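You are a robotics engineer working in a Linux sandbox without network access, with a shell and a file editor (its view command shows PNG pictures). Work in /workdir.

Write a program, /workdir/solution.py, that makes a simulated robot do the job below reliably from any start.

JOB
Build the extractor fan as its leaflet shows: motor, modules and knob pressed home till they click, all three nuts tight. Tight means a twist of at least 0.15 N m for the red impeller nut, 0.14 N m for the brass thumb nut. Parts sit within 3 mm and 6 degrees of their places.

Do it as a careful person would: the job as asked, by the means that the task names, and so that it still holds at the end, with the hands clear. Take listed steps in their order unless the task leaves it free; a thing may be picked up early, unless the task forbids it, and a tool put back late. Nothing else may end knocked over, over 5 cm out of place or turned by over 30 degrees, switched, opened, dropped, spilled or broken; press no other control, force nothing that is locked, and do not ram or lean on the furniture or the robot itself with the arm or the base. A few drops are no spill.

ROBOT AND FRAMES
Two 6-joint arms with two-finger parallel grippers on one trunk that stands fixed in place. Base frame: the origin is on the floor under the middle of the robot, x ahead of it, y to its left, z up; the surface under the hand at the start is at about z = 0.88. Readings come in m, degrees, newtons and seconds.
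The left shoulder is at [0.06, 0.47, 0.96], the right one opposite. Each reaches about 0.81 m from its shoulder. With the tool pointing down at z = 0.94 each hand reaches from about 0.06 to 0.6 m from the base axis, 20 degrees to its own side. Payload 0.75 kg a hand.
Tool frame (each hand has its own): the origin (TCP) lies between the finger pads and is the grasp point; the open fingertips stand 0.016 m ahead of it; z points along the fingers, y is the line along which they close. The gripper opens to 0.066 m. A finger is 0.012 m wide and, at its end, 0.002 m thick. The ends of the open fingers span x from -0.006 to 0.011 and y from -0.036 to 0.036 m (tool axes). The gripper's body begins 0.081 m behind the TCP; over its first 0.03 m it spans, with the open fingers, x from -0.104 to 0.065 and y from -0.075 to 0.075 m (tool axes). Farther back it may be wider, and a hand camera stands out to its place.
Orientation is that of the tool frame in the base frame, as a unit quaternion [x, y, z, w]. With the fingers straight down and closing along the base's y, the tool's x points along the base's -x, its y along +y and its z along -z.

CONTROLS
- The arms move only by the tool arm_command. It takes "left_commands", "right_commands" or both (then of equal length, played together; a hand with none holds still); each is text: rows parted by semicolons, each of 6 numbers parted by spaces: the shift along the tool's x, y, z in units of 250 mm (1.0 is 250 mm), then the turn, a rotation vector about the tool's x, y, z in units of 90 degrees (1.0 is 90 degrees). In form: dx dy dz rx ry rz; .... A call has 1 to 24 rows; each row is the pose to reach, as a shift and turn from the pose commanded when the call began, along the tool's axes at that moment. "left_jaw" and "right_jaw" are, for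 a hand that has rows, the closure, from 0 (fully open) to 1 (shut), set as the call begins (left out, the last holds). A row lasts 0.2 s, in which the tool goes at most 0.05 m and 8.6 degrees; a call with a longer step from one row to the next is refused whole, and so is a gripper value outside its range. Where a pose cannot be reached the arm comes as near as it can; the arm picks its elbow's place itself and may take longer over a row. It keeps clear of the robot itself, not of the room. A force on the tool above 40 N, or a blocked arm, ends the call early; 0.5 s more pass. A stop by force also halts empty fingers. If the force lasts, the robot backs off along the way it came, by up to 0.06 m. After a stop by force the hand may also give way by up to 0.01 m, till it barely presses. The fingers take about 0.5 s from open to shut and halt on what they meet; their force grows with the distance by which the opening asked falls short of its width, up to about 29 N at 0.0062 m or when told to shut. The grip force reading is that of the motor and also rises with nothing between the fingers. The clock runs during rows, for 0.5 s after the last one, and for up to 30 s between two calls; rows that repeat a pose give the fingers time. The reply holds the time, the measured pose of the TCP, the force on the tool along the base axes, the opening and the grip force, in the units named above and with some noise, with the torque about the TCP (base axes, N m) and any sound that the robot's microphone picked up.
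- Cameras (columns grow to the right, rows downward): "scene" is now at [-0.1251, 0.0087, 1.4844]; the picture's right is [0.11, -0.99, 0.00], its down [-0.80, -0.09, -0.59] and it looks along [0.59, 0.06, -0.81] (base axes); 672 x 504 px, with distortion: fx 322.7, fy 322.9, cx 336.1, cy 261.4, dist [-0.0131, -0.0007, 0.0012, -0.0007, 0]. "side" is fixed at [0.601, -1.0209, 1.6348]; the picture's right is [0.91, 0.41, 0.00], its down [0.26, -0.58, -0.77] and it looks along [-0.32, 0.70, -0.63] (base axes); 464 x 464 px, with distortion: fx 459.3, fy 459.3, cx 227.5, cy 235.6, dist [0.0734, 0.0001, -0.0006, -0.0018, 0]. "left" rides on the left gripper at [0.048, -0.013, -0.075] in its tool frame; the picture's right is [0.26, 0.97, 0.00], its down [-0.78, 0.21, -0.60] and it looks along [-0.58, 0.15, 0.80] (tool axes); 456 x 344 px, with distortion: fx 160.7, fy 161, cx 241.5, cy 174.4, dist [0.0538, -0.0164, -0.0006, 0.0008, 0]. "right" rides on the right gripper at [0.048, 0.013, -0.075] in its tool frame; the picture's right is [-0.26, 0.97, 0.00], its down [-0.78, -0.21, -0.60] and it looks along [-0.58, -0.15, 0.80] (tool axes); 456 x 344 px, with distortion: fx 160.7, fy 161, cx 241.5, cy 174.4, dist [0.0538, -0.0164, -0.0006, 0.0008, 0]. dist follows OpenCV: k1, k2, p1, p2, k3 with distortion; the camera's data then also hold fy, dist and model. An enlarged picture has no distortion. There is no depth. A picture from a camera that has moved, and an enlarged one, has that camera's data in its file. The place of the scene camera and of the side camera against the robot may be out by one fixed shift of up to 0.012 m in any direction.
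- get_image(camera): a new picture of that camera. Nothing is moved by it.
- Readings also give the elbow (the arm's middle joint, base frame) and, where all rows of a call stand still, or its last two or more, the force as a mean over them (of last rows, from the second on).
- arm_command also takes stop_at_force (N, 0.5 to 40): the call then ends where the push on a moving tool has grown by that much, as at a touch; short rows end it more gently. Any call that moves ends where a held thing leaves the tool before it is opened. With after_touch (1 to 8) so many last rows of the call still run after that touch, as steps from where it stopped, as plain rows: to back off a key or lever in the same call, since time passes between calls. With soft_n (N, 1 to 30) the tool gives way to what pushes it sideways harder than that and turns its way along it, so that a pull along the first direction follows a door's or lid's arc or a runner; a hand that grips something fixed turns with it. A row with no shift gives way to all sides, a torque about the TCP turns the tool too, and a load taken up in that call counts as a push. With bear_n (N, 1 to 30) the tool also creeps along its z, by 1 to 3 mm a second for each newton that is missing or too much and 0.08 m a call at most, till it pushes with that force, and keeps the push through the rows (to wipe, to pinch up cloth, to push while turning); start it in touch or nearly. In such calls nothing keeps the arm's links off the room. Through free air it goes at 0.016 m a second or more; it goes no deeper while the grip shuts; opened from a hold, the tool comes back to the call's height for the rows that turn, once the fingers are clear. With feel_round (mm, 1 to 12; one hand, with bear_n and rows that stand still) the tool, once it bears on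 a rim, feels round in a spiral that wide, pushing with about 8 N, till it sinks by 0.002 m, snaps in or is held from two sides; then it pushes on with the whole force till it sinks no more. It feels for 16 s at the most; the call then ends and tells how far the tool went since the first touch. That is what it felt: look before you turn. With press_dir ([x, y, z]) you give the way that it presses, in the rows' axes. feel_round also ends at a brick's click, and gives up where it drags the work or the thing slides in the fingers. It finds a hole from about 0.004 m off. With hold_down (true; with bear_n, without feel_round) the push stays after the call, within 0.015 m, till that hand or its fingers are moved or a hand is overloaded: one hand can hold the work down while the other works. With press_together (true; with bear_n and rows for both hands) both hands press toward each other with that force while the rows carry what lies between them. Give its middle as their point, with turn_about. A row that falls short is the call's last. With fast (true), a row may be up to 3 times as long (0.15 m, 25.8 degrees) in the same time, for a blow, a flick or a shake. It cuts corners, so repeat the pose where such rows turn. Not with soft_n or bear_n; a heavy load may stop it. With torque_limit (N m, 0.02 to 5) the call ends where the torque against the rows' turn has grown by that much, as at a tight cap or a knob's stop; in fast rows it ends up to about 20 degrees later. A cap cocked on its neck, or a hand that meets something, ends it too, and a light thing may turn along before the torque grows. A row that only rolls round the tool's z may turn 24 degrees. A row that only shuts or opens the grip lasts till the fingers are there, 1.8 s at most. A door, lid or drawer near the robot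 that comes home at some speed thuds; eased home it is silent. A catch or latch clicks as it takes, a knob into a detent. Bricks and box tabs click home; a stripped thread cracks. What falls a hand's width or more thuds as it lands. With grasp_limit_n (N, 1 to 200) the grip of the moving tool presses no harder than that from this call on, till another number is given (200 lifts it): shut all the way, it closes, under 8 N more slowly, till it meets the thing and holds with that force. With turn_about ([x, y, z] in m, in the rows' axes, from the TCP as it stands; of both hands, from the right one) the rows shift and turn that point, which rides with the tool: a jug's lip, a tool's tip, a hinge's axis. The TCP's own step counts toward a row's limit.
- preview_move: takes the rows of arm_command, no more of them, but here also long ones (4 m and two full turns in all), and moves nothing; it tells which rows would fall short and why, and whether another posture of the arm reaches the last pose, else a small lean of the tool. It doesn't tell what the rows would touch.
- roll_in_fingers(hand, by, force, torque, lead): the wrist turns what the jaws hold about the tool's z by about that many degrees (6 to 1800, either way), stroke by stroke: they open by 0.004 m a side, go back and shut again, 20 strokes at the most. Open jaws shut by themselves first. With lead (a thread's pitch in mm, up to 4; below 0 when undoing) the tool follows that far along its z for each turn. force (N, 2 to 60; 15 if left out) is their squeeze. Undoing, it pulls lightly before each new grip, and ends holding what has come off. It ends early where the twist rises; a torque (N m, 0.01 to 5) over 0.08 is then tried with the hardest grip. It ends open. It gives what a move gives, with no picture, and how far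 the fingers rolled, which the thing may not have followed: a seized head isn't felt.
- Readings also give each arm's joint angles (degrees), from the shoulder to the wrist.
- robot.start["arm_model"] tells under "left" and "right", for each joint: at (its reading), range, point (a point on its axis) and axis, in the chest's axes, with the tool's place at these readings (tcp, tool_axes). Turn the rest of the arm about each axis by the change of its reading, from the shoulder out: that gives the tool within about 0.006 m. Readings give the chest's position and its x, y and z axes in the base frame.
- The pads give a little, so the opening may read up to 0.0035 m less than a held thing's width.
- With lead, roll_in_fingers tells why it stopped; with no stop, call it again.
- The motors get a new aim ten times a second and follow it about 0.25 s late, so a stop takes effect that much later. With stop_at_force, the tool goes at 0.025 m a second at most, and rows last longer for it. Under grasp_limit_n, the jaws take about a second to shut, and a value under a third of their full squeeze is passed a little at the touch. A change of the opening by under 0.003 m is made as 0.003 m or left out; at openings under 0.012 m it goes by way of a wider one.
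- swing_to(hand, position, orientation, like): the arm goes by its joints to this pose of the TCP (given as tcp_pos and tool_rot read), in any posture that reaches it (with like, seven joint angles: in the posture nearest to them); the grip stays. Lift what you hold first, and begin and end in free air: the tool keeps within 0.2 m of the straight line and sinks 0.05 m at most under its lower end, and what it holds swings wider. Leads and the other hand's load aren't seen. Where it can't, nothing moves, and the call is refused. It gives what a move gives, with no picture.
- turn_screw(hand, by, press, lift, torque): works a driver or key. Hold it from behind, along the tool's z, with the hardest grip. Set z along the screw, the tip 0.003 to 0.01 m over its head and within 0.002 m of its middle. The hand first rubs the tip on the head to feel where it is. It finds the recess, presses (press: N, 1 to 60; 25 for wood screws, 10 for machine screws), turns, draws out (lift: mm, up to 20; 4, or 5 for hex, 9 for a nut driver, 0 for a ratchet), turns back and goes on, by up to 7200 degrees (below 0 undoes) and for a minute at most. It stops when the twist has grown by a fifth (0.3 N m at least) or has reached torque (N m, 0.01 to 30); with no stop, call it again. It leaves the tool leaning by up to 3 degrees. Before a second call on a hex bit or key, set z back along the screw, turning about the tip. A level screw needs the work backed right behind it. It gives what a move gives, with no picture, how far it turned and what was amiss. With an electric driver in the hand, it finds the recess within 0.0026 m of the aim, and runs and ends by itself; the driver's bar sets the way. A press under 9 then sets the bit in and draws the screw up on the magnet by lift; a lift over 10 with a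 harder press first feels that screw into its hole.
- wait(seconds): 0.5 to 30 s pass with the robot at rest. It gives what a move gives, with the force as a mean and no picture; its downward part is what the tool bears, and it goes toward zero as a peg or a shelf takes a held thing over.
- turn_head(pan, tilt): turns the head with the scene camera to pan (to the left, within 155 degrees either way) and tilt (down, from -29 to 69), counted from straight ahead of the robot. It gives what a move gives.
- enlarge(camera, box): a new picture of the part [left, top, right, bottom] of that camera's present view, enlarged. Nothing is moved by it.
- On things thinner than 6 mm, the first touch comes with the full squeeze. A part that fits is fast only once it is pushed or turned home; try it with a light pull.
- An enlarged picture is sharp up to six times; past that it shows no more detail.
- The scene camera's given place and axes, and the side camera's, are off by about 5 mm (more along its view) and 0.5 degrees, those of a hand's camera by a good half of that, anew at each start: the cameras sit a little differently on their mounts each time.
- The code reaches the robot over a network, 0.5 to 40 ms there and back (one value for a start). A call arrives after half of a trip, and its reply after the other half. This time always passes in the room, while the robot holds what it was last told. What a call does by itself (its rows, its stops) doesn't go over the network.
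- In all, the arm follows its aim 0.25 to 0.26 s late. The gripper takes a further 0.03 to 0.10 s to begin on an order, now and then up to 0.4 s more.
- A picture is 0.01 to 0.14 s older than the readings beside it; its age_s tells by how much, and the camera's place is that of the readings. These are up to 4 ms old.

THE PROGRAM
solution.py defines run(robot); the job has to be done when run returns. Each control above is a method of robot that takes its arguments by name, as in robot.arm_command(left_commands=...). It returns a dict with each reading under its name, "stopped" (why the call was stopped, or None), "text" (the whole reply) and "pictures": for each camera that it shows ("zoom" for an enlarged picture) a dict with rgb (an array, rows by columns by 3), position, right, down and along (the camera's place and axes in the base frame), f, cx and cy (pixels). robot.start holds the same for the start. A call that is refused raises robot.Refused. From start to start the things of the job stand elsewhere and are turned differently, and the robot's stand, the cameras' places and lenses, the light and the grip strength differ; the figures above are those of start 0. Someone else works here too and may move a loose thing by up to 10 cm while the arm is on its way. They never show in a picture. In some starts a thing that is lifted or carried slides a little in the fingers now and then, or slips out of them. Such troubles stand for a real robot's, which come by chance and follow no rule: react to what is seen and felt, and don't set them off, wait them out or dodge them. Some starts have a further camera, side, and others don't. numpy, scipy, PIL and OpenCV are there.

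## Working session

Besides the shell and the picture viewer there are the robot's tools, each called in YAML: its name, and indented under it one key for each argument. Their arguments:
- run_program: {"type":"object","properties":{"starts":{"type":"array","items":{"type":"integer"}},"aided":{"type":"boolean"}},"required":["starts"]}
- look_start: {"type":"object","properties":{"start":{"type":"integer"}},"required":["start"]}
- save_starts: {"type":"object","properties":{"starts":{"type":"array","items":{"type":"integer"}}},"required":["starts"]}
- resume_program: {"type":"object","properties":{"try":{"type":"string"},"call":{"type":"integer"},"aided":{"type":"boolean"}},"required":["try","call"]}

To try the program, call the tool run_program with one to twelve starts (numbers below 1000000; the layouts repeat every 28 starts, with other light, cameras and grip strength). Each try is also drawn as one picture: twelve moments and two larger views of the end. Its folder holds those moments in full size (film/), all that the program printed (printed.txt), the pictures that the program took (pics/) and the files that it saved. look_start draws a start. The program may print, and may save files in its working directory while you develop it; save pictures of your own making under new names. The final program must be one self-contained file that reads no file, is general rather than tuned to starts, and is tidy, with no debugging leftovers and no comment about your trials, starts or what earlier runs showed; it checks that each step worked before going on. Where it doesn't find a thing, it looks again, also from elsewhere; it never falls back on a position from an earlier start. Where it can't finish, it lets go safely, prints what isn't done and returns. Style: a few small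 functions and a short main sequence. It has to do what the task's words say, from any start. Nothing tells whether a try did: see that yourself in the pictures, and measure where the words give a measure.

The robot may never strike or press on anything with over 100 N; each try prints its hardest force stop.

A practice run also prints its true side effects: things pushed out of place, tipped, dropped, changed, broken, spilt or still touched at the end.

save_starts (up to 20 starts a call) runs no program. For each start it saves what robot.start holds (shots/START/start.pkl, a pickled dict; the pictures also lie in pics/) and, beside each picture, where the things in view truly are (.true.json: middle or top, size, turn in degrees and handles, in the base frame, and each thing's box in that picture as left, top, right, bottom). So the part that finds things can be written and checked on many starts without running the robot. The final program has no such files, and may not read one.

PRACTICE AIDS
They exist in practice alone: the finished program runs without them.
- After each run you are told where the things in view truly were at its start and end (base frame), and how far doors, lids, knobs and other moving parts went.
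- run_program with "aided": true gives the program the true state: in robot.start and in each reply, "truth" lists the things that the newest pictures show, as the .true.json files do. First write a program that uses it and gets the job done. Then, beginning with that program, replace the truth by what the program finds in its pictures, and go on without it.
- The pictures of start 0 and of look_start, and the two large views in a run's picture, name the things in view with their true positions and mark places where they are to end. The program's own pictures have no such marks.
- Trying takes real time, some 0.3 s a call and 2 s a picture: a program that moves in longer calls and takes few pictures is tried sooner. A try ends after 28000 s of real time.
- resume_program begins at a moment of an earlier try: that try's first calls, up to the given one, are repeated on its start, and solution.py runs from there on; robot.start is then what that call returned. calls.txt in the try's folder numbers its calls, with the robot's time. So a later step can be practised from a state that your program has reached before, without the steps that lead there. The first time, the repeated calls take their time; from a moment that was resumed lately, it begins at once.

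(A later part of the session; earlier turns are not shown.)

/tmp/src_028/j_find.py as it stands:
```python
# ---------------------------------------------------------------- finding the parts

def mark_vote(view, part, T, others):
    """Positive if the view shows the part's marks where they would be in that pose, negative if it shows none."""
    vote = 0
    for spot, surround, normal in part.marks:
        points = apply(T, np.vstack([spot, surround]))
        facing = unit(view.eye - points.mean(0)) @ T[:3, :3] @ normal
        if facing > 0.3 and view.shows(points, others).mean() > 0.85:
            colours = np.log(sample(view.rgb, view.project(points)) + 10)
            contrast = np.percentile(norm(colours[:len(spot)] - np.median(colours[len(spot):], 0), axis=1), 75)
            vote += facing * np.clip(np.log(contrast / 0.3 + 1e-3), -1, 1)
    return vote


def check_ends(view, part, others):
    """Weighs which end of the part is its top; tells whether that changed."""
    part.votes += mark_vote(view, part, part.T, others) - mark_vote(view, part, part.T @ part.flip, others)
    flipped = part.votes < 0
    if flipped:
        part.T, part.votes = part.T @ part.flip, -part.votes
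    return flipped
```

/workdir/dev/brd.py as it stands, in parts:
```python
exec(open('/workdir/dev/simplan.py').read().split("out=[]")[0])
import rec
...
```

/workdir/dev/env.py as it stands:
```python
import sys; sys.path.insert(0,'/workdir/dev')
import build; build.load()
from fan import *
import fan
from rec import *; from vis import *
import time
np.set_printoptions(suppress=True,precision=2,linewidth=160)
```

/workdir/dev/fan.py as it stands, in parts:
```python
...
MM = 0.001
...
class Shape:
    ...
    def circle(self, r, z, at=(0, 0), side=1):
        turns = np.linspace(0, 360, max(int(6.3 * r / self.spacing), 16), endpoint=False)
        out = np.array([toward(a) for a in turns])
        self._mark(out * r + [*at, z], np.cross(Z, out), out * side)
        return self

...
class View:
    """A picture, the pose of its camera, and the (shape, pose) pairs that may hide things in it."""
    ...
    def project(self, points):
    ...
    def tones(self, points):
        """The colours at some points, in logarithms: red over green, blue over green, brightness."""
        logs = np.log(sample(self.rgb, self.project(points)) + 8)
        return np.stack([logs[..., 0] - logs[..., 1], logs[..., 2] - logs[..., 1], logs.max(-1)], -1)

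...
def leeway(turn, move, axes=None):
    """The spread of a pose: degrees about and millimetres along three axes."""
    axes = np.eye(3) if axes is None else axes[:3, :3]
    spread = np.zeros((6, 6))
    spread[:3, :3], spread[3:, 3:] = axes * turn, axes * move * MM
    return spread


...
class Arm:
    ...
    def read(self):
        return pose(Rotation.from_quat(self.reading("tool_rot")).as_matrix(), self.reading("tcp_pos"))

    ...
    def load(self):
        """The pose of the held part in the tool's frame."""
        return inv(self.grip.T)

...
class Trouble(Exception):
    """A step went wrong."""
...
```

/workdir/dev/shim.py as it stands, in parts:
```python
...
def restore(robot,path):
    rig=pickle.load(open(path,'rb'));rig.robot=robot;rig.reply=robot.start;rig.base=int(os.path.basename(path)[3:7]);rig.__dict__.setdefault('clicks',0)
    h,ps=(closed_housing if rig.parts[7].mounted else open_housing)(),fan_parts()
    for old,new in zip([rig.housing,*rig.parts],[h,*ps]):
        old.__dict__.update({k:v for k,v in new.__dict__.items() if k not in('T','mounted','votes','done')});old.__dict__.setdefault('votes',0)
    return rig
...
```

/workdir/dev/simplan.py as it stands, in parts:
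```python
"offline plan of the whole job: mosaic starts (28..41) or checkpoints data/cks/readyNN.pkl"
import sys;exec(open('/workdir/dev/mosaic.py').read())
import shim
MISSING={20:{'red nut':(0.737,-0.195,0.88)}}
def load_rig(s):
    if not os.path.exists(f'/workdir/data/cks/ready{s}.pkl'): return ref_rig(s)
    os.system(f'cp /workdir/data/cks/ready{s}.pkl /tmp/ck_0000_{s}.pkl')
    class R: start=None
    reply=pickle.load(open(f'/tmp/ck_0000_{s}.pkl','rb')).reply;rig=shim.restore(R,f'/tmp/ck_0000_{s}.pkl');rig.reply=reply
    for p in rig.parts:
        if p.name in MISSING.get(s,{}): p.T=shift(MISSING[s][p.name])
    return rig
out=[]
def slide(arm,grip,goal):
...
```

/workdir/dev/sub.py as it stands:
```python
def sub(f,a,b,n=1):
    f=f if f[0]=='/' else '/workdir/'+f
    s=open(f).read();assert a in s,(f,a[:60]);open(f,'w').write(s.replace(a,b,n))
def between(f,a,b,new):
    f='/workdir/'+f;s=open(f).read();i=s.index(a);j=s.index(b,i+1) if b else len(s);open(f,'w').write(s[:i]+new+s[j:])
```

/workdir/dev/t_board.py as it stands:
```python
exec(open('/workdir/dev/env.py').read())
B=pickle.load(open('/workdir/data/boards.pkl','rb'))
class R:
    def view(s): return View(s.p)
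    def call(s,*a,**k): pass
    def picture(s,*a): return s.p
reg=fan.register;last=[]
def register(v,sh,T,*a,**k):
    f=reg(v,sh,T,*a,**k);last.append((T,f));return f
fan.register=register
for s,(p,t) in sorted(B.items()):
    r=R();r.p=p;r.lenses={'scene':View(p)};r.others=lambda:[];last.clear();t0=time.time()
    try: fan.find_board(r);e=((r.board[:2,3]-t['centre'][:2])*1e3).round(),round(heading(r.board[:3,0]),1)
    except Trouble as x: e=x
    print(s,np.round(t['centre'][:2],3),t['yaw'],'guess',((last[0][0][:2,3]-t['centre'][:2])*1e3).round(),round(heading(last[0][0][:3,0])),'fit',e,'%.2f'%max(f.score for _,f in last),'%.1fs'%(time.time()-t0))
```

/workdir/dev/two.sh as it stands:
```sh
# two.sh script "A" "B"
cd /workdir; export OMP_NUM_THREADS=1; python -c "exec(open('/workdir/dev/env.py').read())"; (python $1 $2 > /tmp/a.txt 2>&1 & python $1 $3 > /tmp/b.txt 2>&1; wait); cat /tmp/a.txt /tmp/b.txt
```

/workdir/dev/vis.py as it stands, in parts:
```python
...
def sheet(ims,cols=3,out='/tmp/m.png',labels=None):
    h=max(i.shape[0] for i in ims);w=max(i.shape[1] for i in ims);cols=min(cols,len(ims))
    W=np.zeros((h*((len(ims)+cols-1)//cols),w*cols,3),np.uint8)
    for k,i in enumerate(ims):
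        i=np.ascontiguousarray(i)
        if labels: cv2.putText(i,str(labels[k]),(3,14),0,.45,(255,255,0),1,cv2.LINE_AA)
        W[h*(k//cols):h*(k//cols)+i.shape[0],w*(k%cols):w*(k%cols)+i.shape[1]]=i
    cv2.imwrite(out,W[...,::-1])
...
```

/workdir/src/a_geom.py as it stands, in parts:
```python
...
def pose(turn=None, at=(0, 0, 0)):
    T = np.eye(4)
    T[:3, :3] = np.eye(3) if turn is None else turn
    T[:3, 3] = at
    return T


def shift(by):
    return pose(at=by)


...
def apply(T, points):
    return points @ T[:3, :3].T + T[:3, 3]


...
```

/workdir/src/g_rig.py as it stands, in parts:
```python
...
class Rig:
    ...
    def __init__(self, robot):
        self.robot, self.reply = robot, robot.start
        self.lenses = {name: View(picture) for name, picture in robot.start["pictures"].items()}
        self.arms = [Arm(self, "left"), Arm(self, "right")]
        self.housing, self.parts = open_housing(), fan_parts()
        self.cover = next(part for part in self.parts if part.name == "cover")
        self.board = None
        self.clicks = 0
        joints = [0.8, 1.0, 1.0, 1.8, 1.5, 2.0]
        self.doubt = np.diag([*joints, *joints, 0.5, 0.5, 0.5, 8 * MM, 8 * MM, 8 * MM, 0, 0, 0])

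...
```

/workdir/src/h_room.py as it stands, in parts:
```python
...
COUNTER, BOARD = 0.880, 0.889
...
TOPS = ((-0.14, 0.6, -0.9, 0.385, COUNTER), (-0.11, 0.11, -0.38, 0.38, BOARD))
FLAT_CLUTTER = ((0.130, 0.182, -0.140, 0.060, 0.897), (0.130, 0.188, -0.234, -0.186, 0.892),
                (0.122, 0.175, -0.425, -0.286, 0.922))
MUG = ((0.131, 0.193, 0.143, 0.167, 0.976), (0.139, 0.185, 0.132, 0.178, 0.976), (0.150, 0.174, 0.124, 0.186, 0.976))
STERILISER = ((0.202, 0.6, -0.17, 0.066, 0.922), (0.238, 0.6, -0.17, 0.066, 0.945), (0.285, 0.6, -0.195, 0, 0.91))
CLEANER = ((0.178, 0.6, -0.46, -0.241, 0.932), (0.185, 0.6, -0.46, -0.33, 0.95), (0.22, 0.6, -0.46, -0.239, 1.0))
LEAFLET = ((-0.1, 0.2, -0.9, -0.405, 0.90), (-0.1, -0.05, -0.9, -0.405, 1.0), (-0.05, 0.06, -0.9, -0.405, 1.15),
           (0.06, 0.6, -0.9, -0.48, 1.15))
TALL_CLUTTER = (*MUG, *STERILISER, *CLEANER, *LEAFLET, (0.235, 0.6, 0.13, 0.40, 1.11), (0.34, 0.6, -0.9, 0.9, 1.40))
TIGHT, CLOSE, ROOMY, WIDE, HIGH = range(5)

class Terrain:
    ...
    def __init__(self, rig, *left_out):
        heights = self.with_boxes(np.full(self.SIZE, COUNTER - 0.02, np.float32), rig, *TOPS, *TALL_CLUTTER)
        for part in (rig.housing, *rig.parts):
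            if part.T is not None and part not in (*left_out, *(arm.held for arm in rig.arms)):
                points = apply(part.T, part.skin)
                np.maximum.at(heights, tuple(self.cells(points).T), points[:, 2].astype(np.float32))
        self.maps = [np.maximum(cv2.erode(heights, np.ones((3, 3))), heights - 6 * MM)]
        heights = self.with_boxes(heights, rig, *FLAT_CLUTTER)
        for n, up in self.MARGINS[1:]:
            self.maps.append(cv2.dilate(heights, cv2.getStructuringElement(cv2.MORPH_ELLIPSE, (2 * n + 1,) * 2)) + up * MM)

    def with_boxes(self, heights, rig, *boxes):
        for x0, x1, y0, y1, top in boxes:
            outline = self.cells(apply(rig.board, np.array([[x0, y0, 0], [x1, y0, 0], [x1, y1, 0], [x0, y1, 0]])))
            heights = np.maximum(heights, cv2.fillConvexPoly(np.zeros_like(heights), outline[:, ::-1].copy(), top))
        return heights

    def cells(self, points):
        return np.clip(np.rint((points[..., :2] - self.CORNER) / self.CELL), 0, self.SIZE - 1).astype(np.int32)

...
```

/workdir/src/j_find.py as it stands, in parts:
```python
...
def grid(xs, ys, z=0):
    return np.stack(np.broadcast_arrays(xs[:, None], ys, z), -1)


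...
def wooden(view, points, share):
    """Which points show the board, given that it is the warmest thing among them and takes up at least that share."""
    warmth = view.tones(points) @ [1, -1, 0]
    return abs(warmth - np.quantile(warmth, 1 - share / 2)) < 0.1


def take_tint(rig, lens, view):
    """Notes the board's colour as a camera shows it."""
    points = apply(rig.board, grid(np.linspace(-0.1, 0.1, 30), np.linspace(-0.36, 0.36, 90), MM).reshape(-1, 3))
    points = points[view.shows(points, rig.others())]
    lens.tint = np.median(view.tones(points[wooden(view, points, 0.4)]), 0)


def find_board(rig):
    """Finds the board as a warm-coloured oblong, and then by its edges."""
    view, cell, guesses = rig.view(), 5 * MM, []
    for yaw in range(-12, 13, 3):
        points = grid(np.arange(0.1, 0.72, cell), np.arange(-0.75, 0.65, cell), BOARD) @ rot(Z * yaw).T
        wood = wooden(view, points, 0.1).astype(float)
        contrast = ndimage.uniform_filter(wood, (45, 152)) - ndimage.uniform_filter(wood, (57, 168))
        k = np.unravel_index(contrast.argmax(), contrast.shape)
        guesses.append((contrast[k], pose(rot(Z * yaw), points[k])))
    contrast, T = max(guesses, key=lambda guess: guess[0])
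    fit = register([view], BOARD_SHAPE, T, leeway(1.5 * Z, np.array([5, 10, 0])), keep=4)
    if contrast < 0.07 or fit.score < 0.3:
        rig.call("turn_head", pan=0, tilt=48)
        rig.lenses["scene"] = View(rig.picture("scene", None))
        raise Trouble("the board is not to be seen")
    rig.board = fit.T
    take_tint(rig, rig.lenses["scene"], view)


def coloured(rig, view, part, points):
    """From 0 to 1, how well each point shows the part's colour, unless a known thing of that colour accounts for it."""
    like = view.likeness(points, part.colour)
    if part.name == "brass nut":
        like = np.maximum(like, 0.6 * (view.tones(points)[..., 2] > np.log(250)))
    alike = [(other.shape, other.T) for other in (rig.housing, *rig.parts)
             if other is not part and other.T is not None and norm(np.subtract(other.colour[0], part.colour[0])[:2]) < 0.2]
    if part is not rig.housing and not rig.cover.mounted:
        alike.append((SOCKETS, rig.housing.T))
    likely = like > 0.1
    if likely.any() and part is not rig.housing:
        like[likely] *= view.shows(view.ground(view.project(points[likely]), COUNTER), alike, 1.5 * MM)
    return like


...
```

View /tmp/m.png

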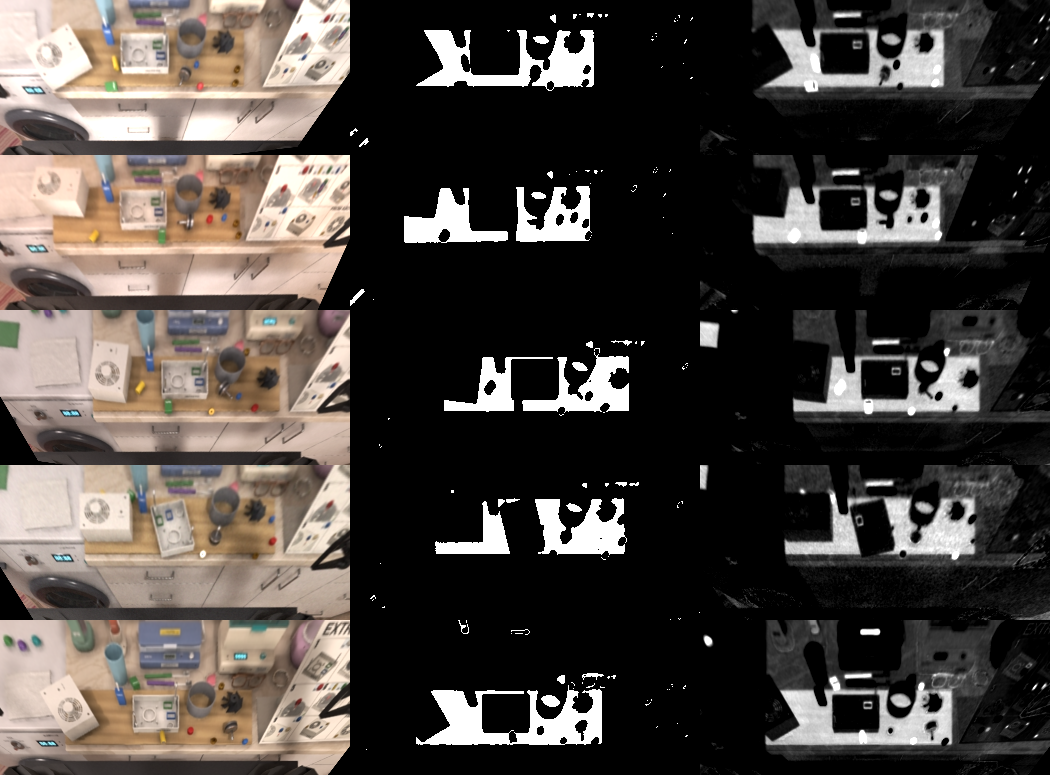

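```bash
cd /workdir && cat dev/sub.py && python3 - <<'E'
exec(open('/workdir/dev/sub.py').read())
s=open('src/j_find.py').read()
a=s.index('def find_board(rig):');b=s.index('def coloured(')
s=s[:a]+'''def find_board(rig):
    """Finds the board as a warm-coloured oblong, and then by its edges."""
    view, cell, guesses = rig.view(), 4 * MM, []
    for yaw in range(-12, 13):
        points = grid(np.arange(0.1, 0.72, cell), np.arange(-0.75, 0.65, cell), BOARD) @ rot(Z * yaw).T
        wood = wooden(view, points, 0.1).astype(float)
        inner, whole, outer = (cv2.boxFilter(wood, -1, (191 + k, 57 + k), normalize=False) for k in (-6, 0, 6))
        contrast = (2 * whole - inner - outer) / (6 * (191 + 57))
        k = np.unravel_index(contrast.argmax(), contrast.shape)
        guesses.append((contrast[k], pose(rot(Z * yaw), points[k] + 3 * MM * X)))
    contrast, T = max(guesses, key=lambda guess: guess[0])
    fit = register([view], BOARD_SHAPE, T, leeway(0.4 * Z, np.array([1.5, 2.5, 0])))
    if contrast < 0.25 or fit.score < 0.3:
        rig.call("turn_head", pan=0, tilt=48)
        rig.lenses["scene"] = View(rig.picture("scene", None))
        raise Trouble("the board is not to be seen")
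    rig.board = fit.T
    take_tint(rig, rig.lenses["scene"], view)
    find_leaflet(rig, view)


def find_leaflet(rig, view):
    """Finds where the white leaflet begins, which leans back at the board's right end."""
    ys = np.arange(-0.385, -0.52, -2 * MM)
    edges = np.linspace([-0.095, 0, 0], [-0.045, 0, 0.15], 40) + ys[:, None, None] * Y
    brightness = view.tones(apply(rig.board, edges))[..., 2]
    rise = np.median(brightness[4:] - brightness[:-4], axis=1)
    rig.leaflet = rig.board @ shift(Y * (ys[rise.argmax() + 2] if rise.max() > 0.15 else -0.405))


'''+s[b:]
open('src/j_find.py','w').write(s)
E
sed -i 's/,round(heading(r.board\[:3,0\]),1)$/,float(round(heading(r.board[:3,0]),1)),int((inv(r.board)@r.leaflet)[1,3]*1e3)/' dev/t_board.py; python3 dev/t_board.py | cut -c1-120
cat > /tmp/lf.py <<'E'
exec(open('/workdir/dev/t_board.py').read().split('for s,')[0])
ims=[];lab=[]
for s in (0,1,2,3,4,15,16,18,19,29,32,14):
    p=B[s][0];r=R();r.p=p;r.lenses={'scene':View(p)};r.others=lambda:[];fan.find_board(r);v=View(p)
    im=cv2.resize(p['rgb'],None,fx=2,fy=2)
    P=v.project(apply(r.leaflet,np.linspace([-0.095,0,0],[0.005,0,0.3],30)))
    for u in P: cv2.circle(im,tuple(int(x) for x in (u+.5)*2),1,(255,0,0),-1)
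    im=np.pad(im,((400,200),(200,300),(0,0)));u=(P[0]*2).astype(int)+[200,400];ims.append(im[u[1]-370:u[1]+20,u[0]-50:u[0]+130]);lab.append(s)
sheet(ims,6,labels=lab)
E
python3 /tmp/lf.py
```

```text
def sub(f,a,b,n=1):
    f=f if f[0]=='/' else '/workdir/'+f
    s=open(f).read();assert a in s,(f,a[:60]);open(f,'w').write(s.replace(a,b,n))
def between(f,a,b,new):
    f='/workdir/'+f;s=open(f).read();i=s.index(a);j=s.index(b,i+1) if b else len(s);open(f,'w').write(s[:i]+new+s[j:])
0 [0.33 0.01] -90.0 guess [ 7. -4.] 0 fit (array([ 4., -9.]), -0.1, -404) 0.52 0.4s
1 [ 0.33 -0.19] -90.0 guess [-0. 10.] -1 fit (array([-3.,  7.]), -0.5, -405) 0.62 0.3s
2 [0.43 0.01] -90.0 guess [ 7. -8.] 0 fit (array([ 4., -8.]), 0.3, -399) 0.52 0.3s
3 [ 0.38 -0.04] -90.0 guess [9. 6.] 0 fit (array([5., 4.]), -0.2, -405) 0.60 0.3s
4 [ 0.48 -0.09] -90.0 guess [ 1. 24.] 0 fit (array([-2., 23.]), -0.0, -419) 0.53 0.3s
5 [0.33 0.01] -90.0 guess [ 3. -8.] 0 fit (array([ -1., -12.]), 0.1, -405) 0.56 0.3s
6 [ 0.43 -0.04] -90.0 guess [-4.  5.] 1 fit (array([-5.,  1.]), 0.5, -405) 0.63 0.3s
7 [0.33 0.01] -90.0 guess [-1.  2.] -1 fit (array([-2.,  1.]), -0.7, -429) 0.59 0.4s
8 [ 0.48 -0.04] -90.0 guess [ 5. 10.] 0 fit (array([2., 6.]), 0.2, -394) 0.51 0.3s
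9 [ 0.43 -0.09] -90.0 guess [3. 8.] 0 fit (array([-1.,  3.]), -0.0, -405) 0.48 0.3s
10 [0.33 0.01] -90.0 guess [-8. 18.] -1 fit (array([-10.,  16.]), -0.8, -405) 0.55 0.3s
11 [ 0.48 -0.04] -90.0 guess [ 5. -2.] 0 fit (array([ 3., -4.]), 0.2, -389) 0.49 0.3s
12 [0.33 0.01] -90.0 guess [ 3. -8.] 0 fit (array([  1., -10.]), -0.0, -405) 0.62 0.3s
13 [0.33 0.01] -90.0 guess [-5.  0.] 0 fit (array([-7., -1.]), -0.1, -405) 0.60 0.3s
14 [0.48 0.01] -90.0 guess [21. -4.] 0 fit (array([18., -7.]), -0.0, -403) 0.53 0.3s
15 [0.43 0.01] -90.0 guess [  7. -16.] 0 fit (array([  6., -16.]), -0.2, -427) 0.54 0.3s
16 [0.48 0.06] -90.0 guess [13. -2.] 0 fit (array([11., -5.]), 0.1, -449) 0.39 0.3s
17 [0.48 0.06] -90.0 guess [ 9. 14.] 0 fit (array([ 5., 13.]), 0.4, -401) 0.44 0.3s
18 [ 0.38 -0.14] -90.0 guess [ 9. 14.] 0 fit (array([ 8., 10.]), 0.0, -404) 0.49 0.3s
19 [ 0.38 -0.14] -90.0 guess [4. 1.] 0 fit (array([ 2., -3.]), -0.2, -479) 0.61 0.3s
20 [0.48 0.01] -90.0 guess [13.  8.] 0 fit (array([11.,  6.]), -0.4, -397) 0.55 0.3s
28 [0.33 0.01] -90.0 guess [7. 4.] 0 fit (array([5., 0.]), -0.1, -404) 0.62 0.3s
29 [ 0.33 -0.19] -90.0 guess [-1.  8.] 0 fit (array([-6.,  5.]), 0.1, -405) 0.56 0.3s
30 [0.43 0.01] -90.0 guess [-5.  0.] 0 fit (array([-7., -2.]), 0.1, -404) 0.59 0.3s
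31 [ 0.38 -0.04] -90.0 guess [  1. -18.] 0 fit (array([ -1., -18.]), 0.3, -405) 0.63 0.3s
32 [ 0.48 -0.09] -90.0 guess [-11.  -4.] 0 fit (array([-14.,  -7.]), -0.2, -404) 0.53 0.3s
33 [0.33 0.01] -90.0 guess [ 7. 16.] 0 fit (array([ 5., 14.]), 0.0, -404) 0.51 0.3s
34 [ 0.43 -0.04] -90.0 guess [ 7. 22.] 0 fit (array([ 5., 17.]), -0.4, -415) 0.63 0.3s
36 [ 0.48 -0.04] -90.0 guess [-7. 10.] 0 fit (array([-9.,  7.]), -0.2, -390) 0.56 0.3s
37 [ 0.43 -0.09] -90.0 guess [-10.  17.] -1 fit (array([-12.,  13.]), -0.5, -405) 0.56 0.3s
38 [0.33 0.01] -90.0 guess [ 3. -8.] 0 fit (array([  1., -11.]), 0.1, -405) 0.61 0.3s
39 [ 0.48 -0.04] -90.0 guess [ 1. 18.] -1 fit (array([ 0., 15.]), -0.5, -393) 0.50 0.3s
40 [0.33 0.01] -90.0 guess [-5. 12.] 0 fit (array([-5.,  7.]), 0.6, -404) 0.59 0.3s
41 [0.33 0.01] -90.0 guess [-5.  2.] -1 fit (array([-7., -0.]), -0.2, -407) 0.54 0.3s
69 [0.33 0.01] -90.0 guess [-5. -8.] 0 fit (array([-6., -9.]), 0.0, -405) 0.59 0.3s
```

View /tmp/m.png

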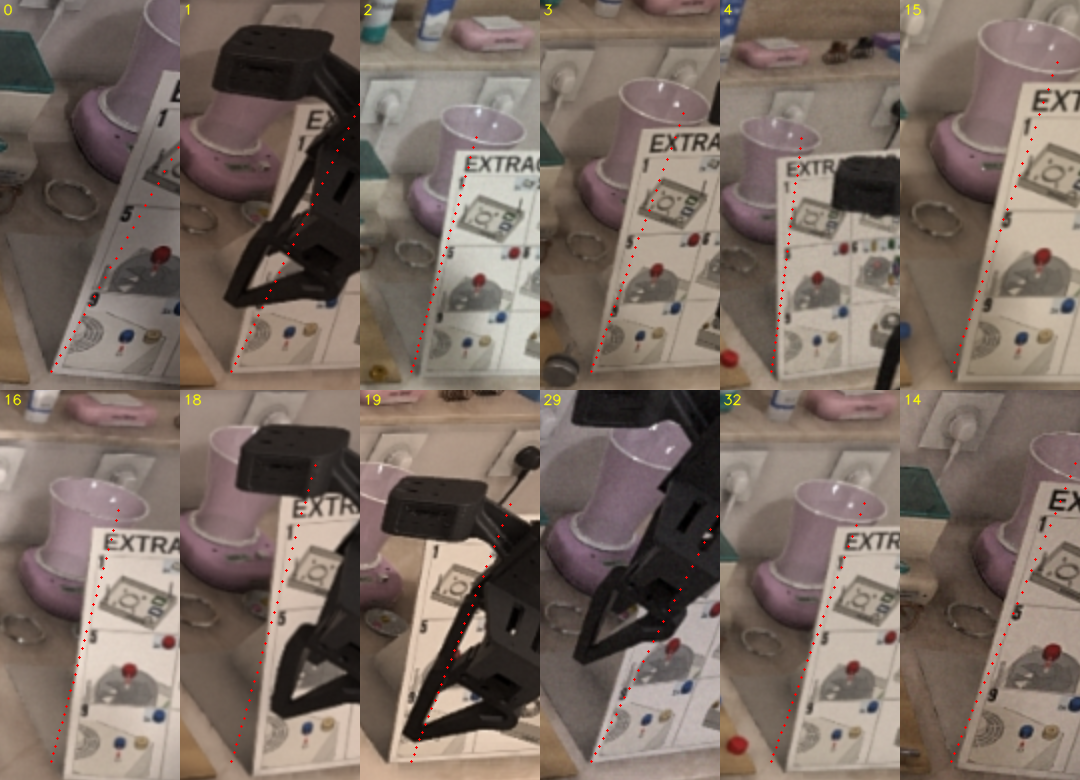

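```bash
cd /workdir && cat > /tmp/lf2.py <<'E'
exec(open('/workdir/dev/t_board.py').read().split('for s,')[0])
for s in (0,2,3,4,5,7,9,15,16,17,18,19,20,29,32,14):
    p=B[s][0];r=R();r.p=p;r.lenses={'scene':View(p)};r.others=lambda:[];fan.find_board(r);v=View(p);res=[]
    ys=np.arange(-0.385,-0.52,-2*MM)
    for t in range(20,50):
        d=np.array([np.sin(np.radians(t)),0,np.cos(np.radians(t))])
        e=np.array([-0.098,0,-0.008])+np.linspace(0.01,.25,40)[:,None]*d+ys[:,None,None]*Y
        b=v.tones(apply(r.board,e))[...,2];rise=np.clip(b[3:]-b[:-3],0,.5).mean(1);res.append((rise.max().round(2),t,ys[rise.argmax()]-.003))
    m=max(res);d=np.array([np.sin(np.radians(m[1])),0,np.cos(np.radians(m[1]))]);L=np.arange(.2,.4,.003)
    b=v.tones(apply(r.board,np.array([-0.098,m[2]-.008,-0.008])+L[:,None]*d))[:,2]
    print(s,'%.2f %d %.3f'%m,'len %.3f'%L[(b[:-2]-b[2:]).argmax()+1])
E
python3 /tmp/lf2.py
```

```text
0 0.45 30 -0.404 len 0.311
2 0.32 29 -0.412 len 0.305
3 0.36 30 -0.406 len 0.305
4 0.47 30 -0.428 len 0.299
5 0.42 32 -0.416 len 0.302
7 0.40 29 -0.438 len 0.299
9 0.46 31 -0.434 len 0.290
15 0.41 28 -0.434 len 0.386
16 0.47 32 -0.466 len 0.386
17 0.46 30 -0.408 len 0.296
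18 0.48 31 -0.432 len 0.290
19 0.48 30 -0.452 len 0.281
20 0.41 29 -0.404 len 0.308
29 0.30 31 -0.406 len 0.335
32 0.45 31 -0.428 len 0.296
14 0.44 29 -0.410 len 0.305
```

```bash
cd /workdir && python3 - <<'E'
exec(open('/workdir/dev/sub.py').read())
between('src/j_find.py','def find_leaflet','def coloured(','''def find_leaflet(rig, view):
    """Finds where the white leaflet begins, which leans back at the board's right end."""
    ys = np.arange(-0.385, -0.52, -2 * MM)
    edges = np.linspace([-0.093, 0, 0], [0.027, 0, 0.208], 40) + ys[:, None, None] * Y
    brightness = view.tones(apply(rig.board, edges))[..., 2]
    rise = np.clip(brightness[3:] - brightness[:-3], 0, 0.5).mean(1)
    rig.leaflet = rig.board @ shift(Y * ys[np.argmax(rise > 0.8 * rise.max()) + 1])


''')
between('src/h_room.py','LEAFLET = ','TIGHT, CLOSE','''TALL_CLUTTER = (*MUG, *STERILISER, *CLEANER, (0.235, 0.6, 0.13, 0.40, 1.11), (0.06, 0.6, -0.9, -0.48, 1.15),
                (0.34, 0.6, -0.9, 0.9, 1.40))
LEAFLET = ((-0.1, 0.12, -0.6, 0, 0.885), *((x, 0.06, -0.6, 0, 1.085 + 1.73 * x) for x in np.arange(-0.1, 0.04, 0.015)))
''')
sub('src/h_room.py','''        heights = self.with_boxes(np.full(self.SIZE, COUNTER - 0.02, np.float32), rig, *TOPS, *TALL_CLUTTER)
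''','''        heights = self.with_boxes(np.full(self.SIZE, COUNTER - 0.02, np.float32), rig.board, *TOPS, *TALL_CLUTTER)
        heights = self.with_boxes(heights, rig.leaflet, *LEAFLET)
''')
sub('src/h_room.py','self.with_boxes(heights, rig, *FLAT_CLUTTER)','self.with_boxes(heights, rig.board, *FLAT_CLUTTER)')
sub('src/h_room.py','def with_boxes(self, heights, rig, *boxes):','def with_boxes(self, heights, frame, *boxes):')
sub('src/h_room.py','outline = self.cells(apply(rig.board, np','outline = self.cells(apply(frame, np')
sub('src/g_rig.py','self.board = None','self.board, self.leaflet = None, None')
# dev: give old rigs a fresh board and leaflet
sub('dev/mosaic.py',"p.T=T\n    return rig","p.T=T\n    fan.find_leaflet(rig,rig.view());return rig")
sub('dev/simplan.py',"    for p in rig.parts:\n        if p.name in MISSING","    if not hasattr(rig,'leaflet') or s<21:\n        pic=pickle.load(open('/workdir/data/boards.pkl','rb'))[s][0];rig.view=lambda:View(pic,rig.lenses['scene'].camera);fan.find_board(rig);del rig.view\n    for p in rig.parts:\n        if p.name in MISSING")
sub('dev/shim.py',"rig.__dict__.setdefault('clicks',0)","rig.__dict__.setdefault('clicks',0);rig.__dict__.setdefault('leaflet',rig.board@shift(-0.405*Y))")
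E
python3 dev/t_board.py | awk '{print $1,$(NF-2)}' | tr '\n' ' '; time bash dev/two.sh dev/simplan.py "16 20 14" "17 15 18 19"
```

```text
0 -403) 1 -403) 2 -411) 3 -403) 4 -425) 5 -411) 6 -427) 7 -437) 8 -400) 9 -429) 10 -411) 11 -401) 12 -401) 13 -417) 14 -409) 15 -435) 16 -461) 17 -405) 18 -426) 19 -446) 20 -403) 28 -400) 29 -401) 30 -411) 31 -401) 32 -424) 33 -409) 34 -427) 36 -402) 37 -428) 38 -411) 39 -401) 40 -400) 41 -417) 69 -417) 16 30s | duct: [l [-45 -20] 0] r34 0.66 | moto_: l-34 l0 0.54 | impe: r-34 0.66 | red : [r [ 0 20] 0] r-12 l-24 l0 0.53 | humi_: l-54! l-24 0.61 | capa_: l54! l-12 0.57 | time: l-24 0.59 | cove: l-12 0.55 | bras: {knob}r0 [l [ 15 -160] -20] r0 0.50 | bras: [r [ 15 -20] 60] r0 0.50 | knob: r-12 0.54
20 46s | duct: r34 0.67 | moto: r-54 l-12 0.60 | impe: [r [ 0 -160] 0] r12 0.55 | red : FAIL first inf last inf FAIL first inf last inf | humi_: r-102 r54 r0 0.54 | capa_: l40 r-12 0.47 | time: l-24 r-12 0.50 | cove: l12 r24 0.54 | bras: [r [ 0 -40] -20] r0! 0.49 | bras: [r [15 0] 40] r0 0.50 | knob: [r [-60 0] -20] r-24! 0.44
14 57s {moto}r54 | duct: r34 0.69 | moto: {red }r-24 [l [ -15 -100] -60] r-12 0.58 | impe: r-24 0.58 | red : {bras}r0 [r [-15 -60] -40] r-24 r0 0.51 | humi_: l-78 r34 r-12 0.55 | capa_: l90 l-40 r-24 0.60 | time: l-24 r-24 0.58 | cove: l0 r-34 0.53 | bras: [r [ 30 -20] 60] r0 0.48 | bras: [r [ 0 -60] -60] r0 0.50 | knob: r-12! 0.55
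17 62s | duct: [r [-15 -20] 40] r34 0.67 | moto_: l46 l-12 0.55 | impe: r-12 l-34 0.55 | red : {humi}r-102 [r [ 0 -160] 40] r0 0.53 | humi_: r-90 r34 r-24 0.61 | capa_: l54 r-12 0.56 | time: l-12 r-24 0.59 | cove: l0 r-34 0.55 | bras: [r [ 0 180] 60] r-12 l-34! l0 0.52 | bras: [l [ 0 -120] -40] r24 r0 0.50 | knob: r-34 0.64
15 57s | duct: r24 0.64 | moto: l-40 l-12 0.56 | impe: r-34 0.64 | red : [r [ 0 -180] 0] r0 0.51 | humi_: r90 r46 r-12 0.49 | capa_: r78 r54 r0 0.42 | time: l-12 r-12 0.45 | cove: l-12 r-12 0.49 | bras: r12! r0 0.49 | bras: r0 0.51 | knob_: [r [-15 60] 0] r110! r54 r0 0.47
18 34s {capa}r-46 | duct: r0 0.49 | moto: r0 0.49 | impe: r0 0.49 | red : r0 0.49 | humi_: l34 r-12 0.47 | capa: r0 0.40 | time: r-24 0.43 | cove: l0 r-12 0.47 | bras: r0e42 0.46 | bras: r0! 0.50 | knob: r0 0.43
19 52s | duct: r0 0.49 | moto_: r34 r0 0.49 | impe: r0 0.49 | red : r0 0.49 | humi_: l-90 l40 r-12 0.47 | capa_: {time}l-24 r90 r40 r0 0.40 | time: r-24 0.42 | cove: l0 r-12 0.47 | bras: r0 0.46 | bras: r0! 0.50 | knob: r0 0.42
real	3m27.165s
user	5m35.041s
sys	0m4.608s
```

```bash
cd /workdir; cat dev/det.sh; time bash dev/det.sh 2>&1 | cut -c1-250 | tail -30
```

```text
bash dev/two.sh dev/t_det.py "28 29 30 31 32 33 34" "36 37 38 39 40 41" | sed -E 's/\| [a-z ]{4} ([12][0-9] )?[4-7][0-9]\([0-2],[0-2]\) //g; s/\| [a-z ]{4} [4-7][0-9]\([0-2],[0-2]\)$//'
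28 15s hous 63(0,0) 
29 20s hous 55(0,0) 11 11 12 13 13 | capa 47(3,9) 
30 15s hous 57(0,0) | bras 60(1,5) 
31 19s hous 62(0,0) | humi 37(26,87) 20 20 8(22,52) | bras 58(1,7) 
32 15s hous 60(0,0) | humi 51(7,50) | capa 48(1,35) 
33 15s hous 63(0,0) 
34 14s hous 62(0,0) | knob 62(3,0)
36 15s hous 58(0,0) | humi 47(4,31) 
37 26s hous 61(0,0) | impe 39(1,0) 39(1,0) 11 10 12 10 | moto 38(1,0) 15 32 19 16 16 
38 15s hous 62(0,0) | capa 53(4,28) | red  53(1,60) 
39 18s hous 58(0,0) 10 11 9 12 7 | red  33(21,88) | bras 67(5,0) | knob 53(3,13)
40 16s hous 59(0,0) 
41 16s hous 60(0,0) | humi 48(3,6) 
real	1m56.266s
user	3m40.004s
sys	0m4.268s
```

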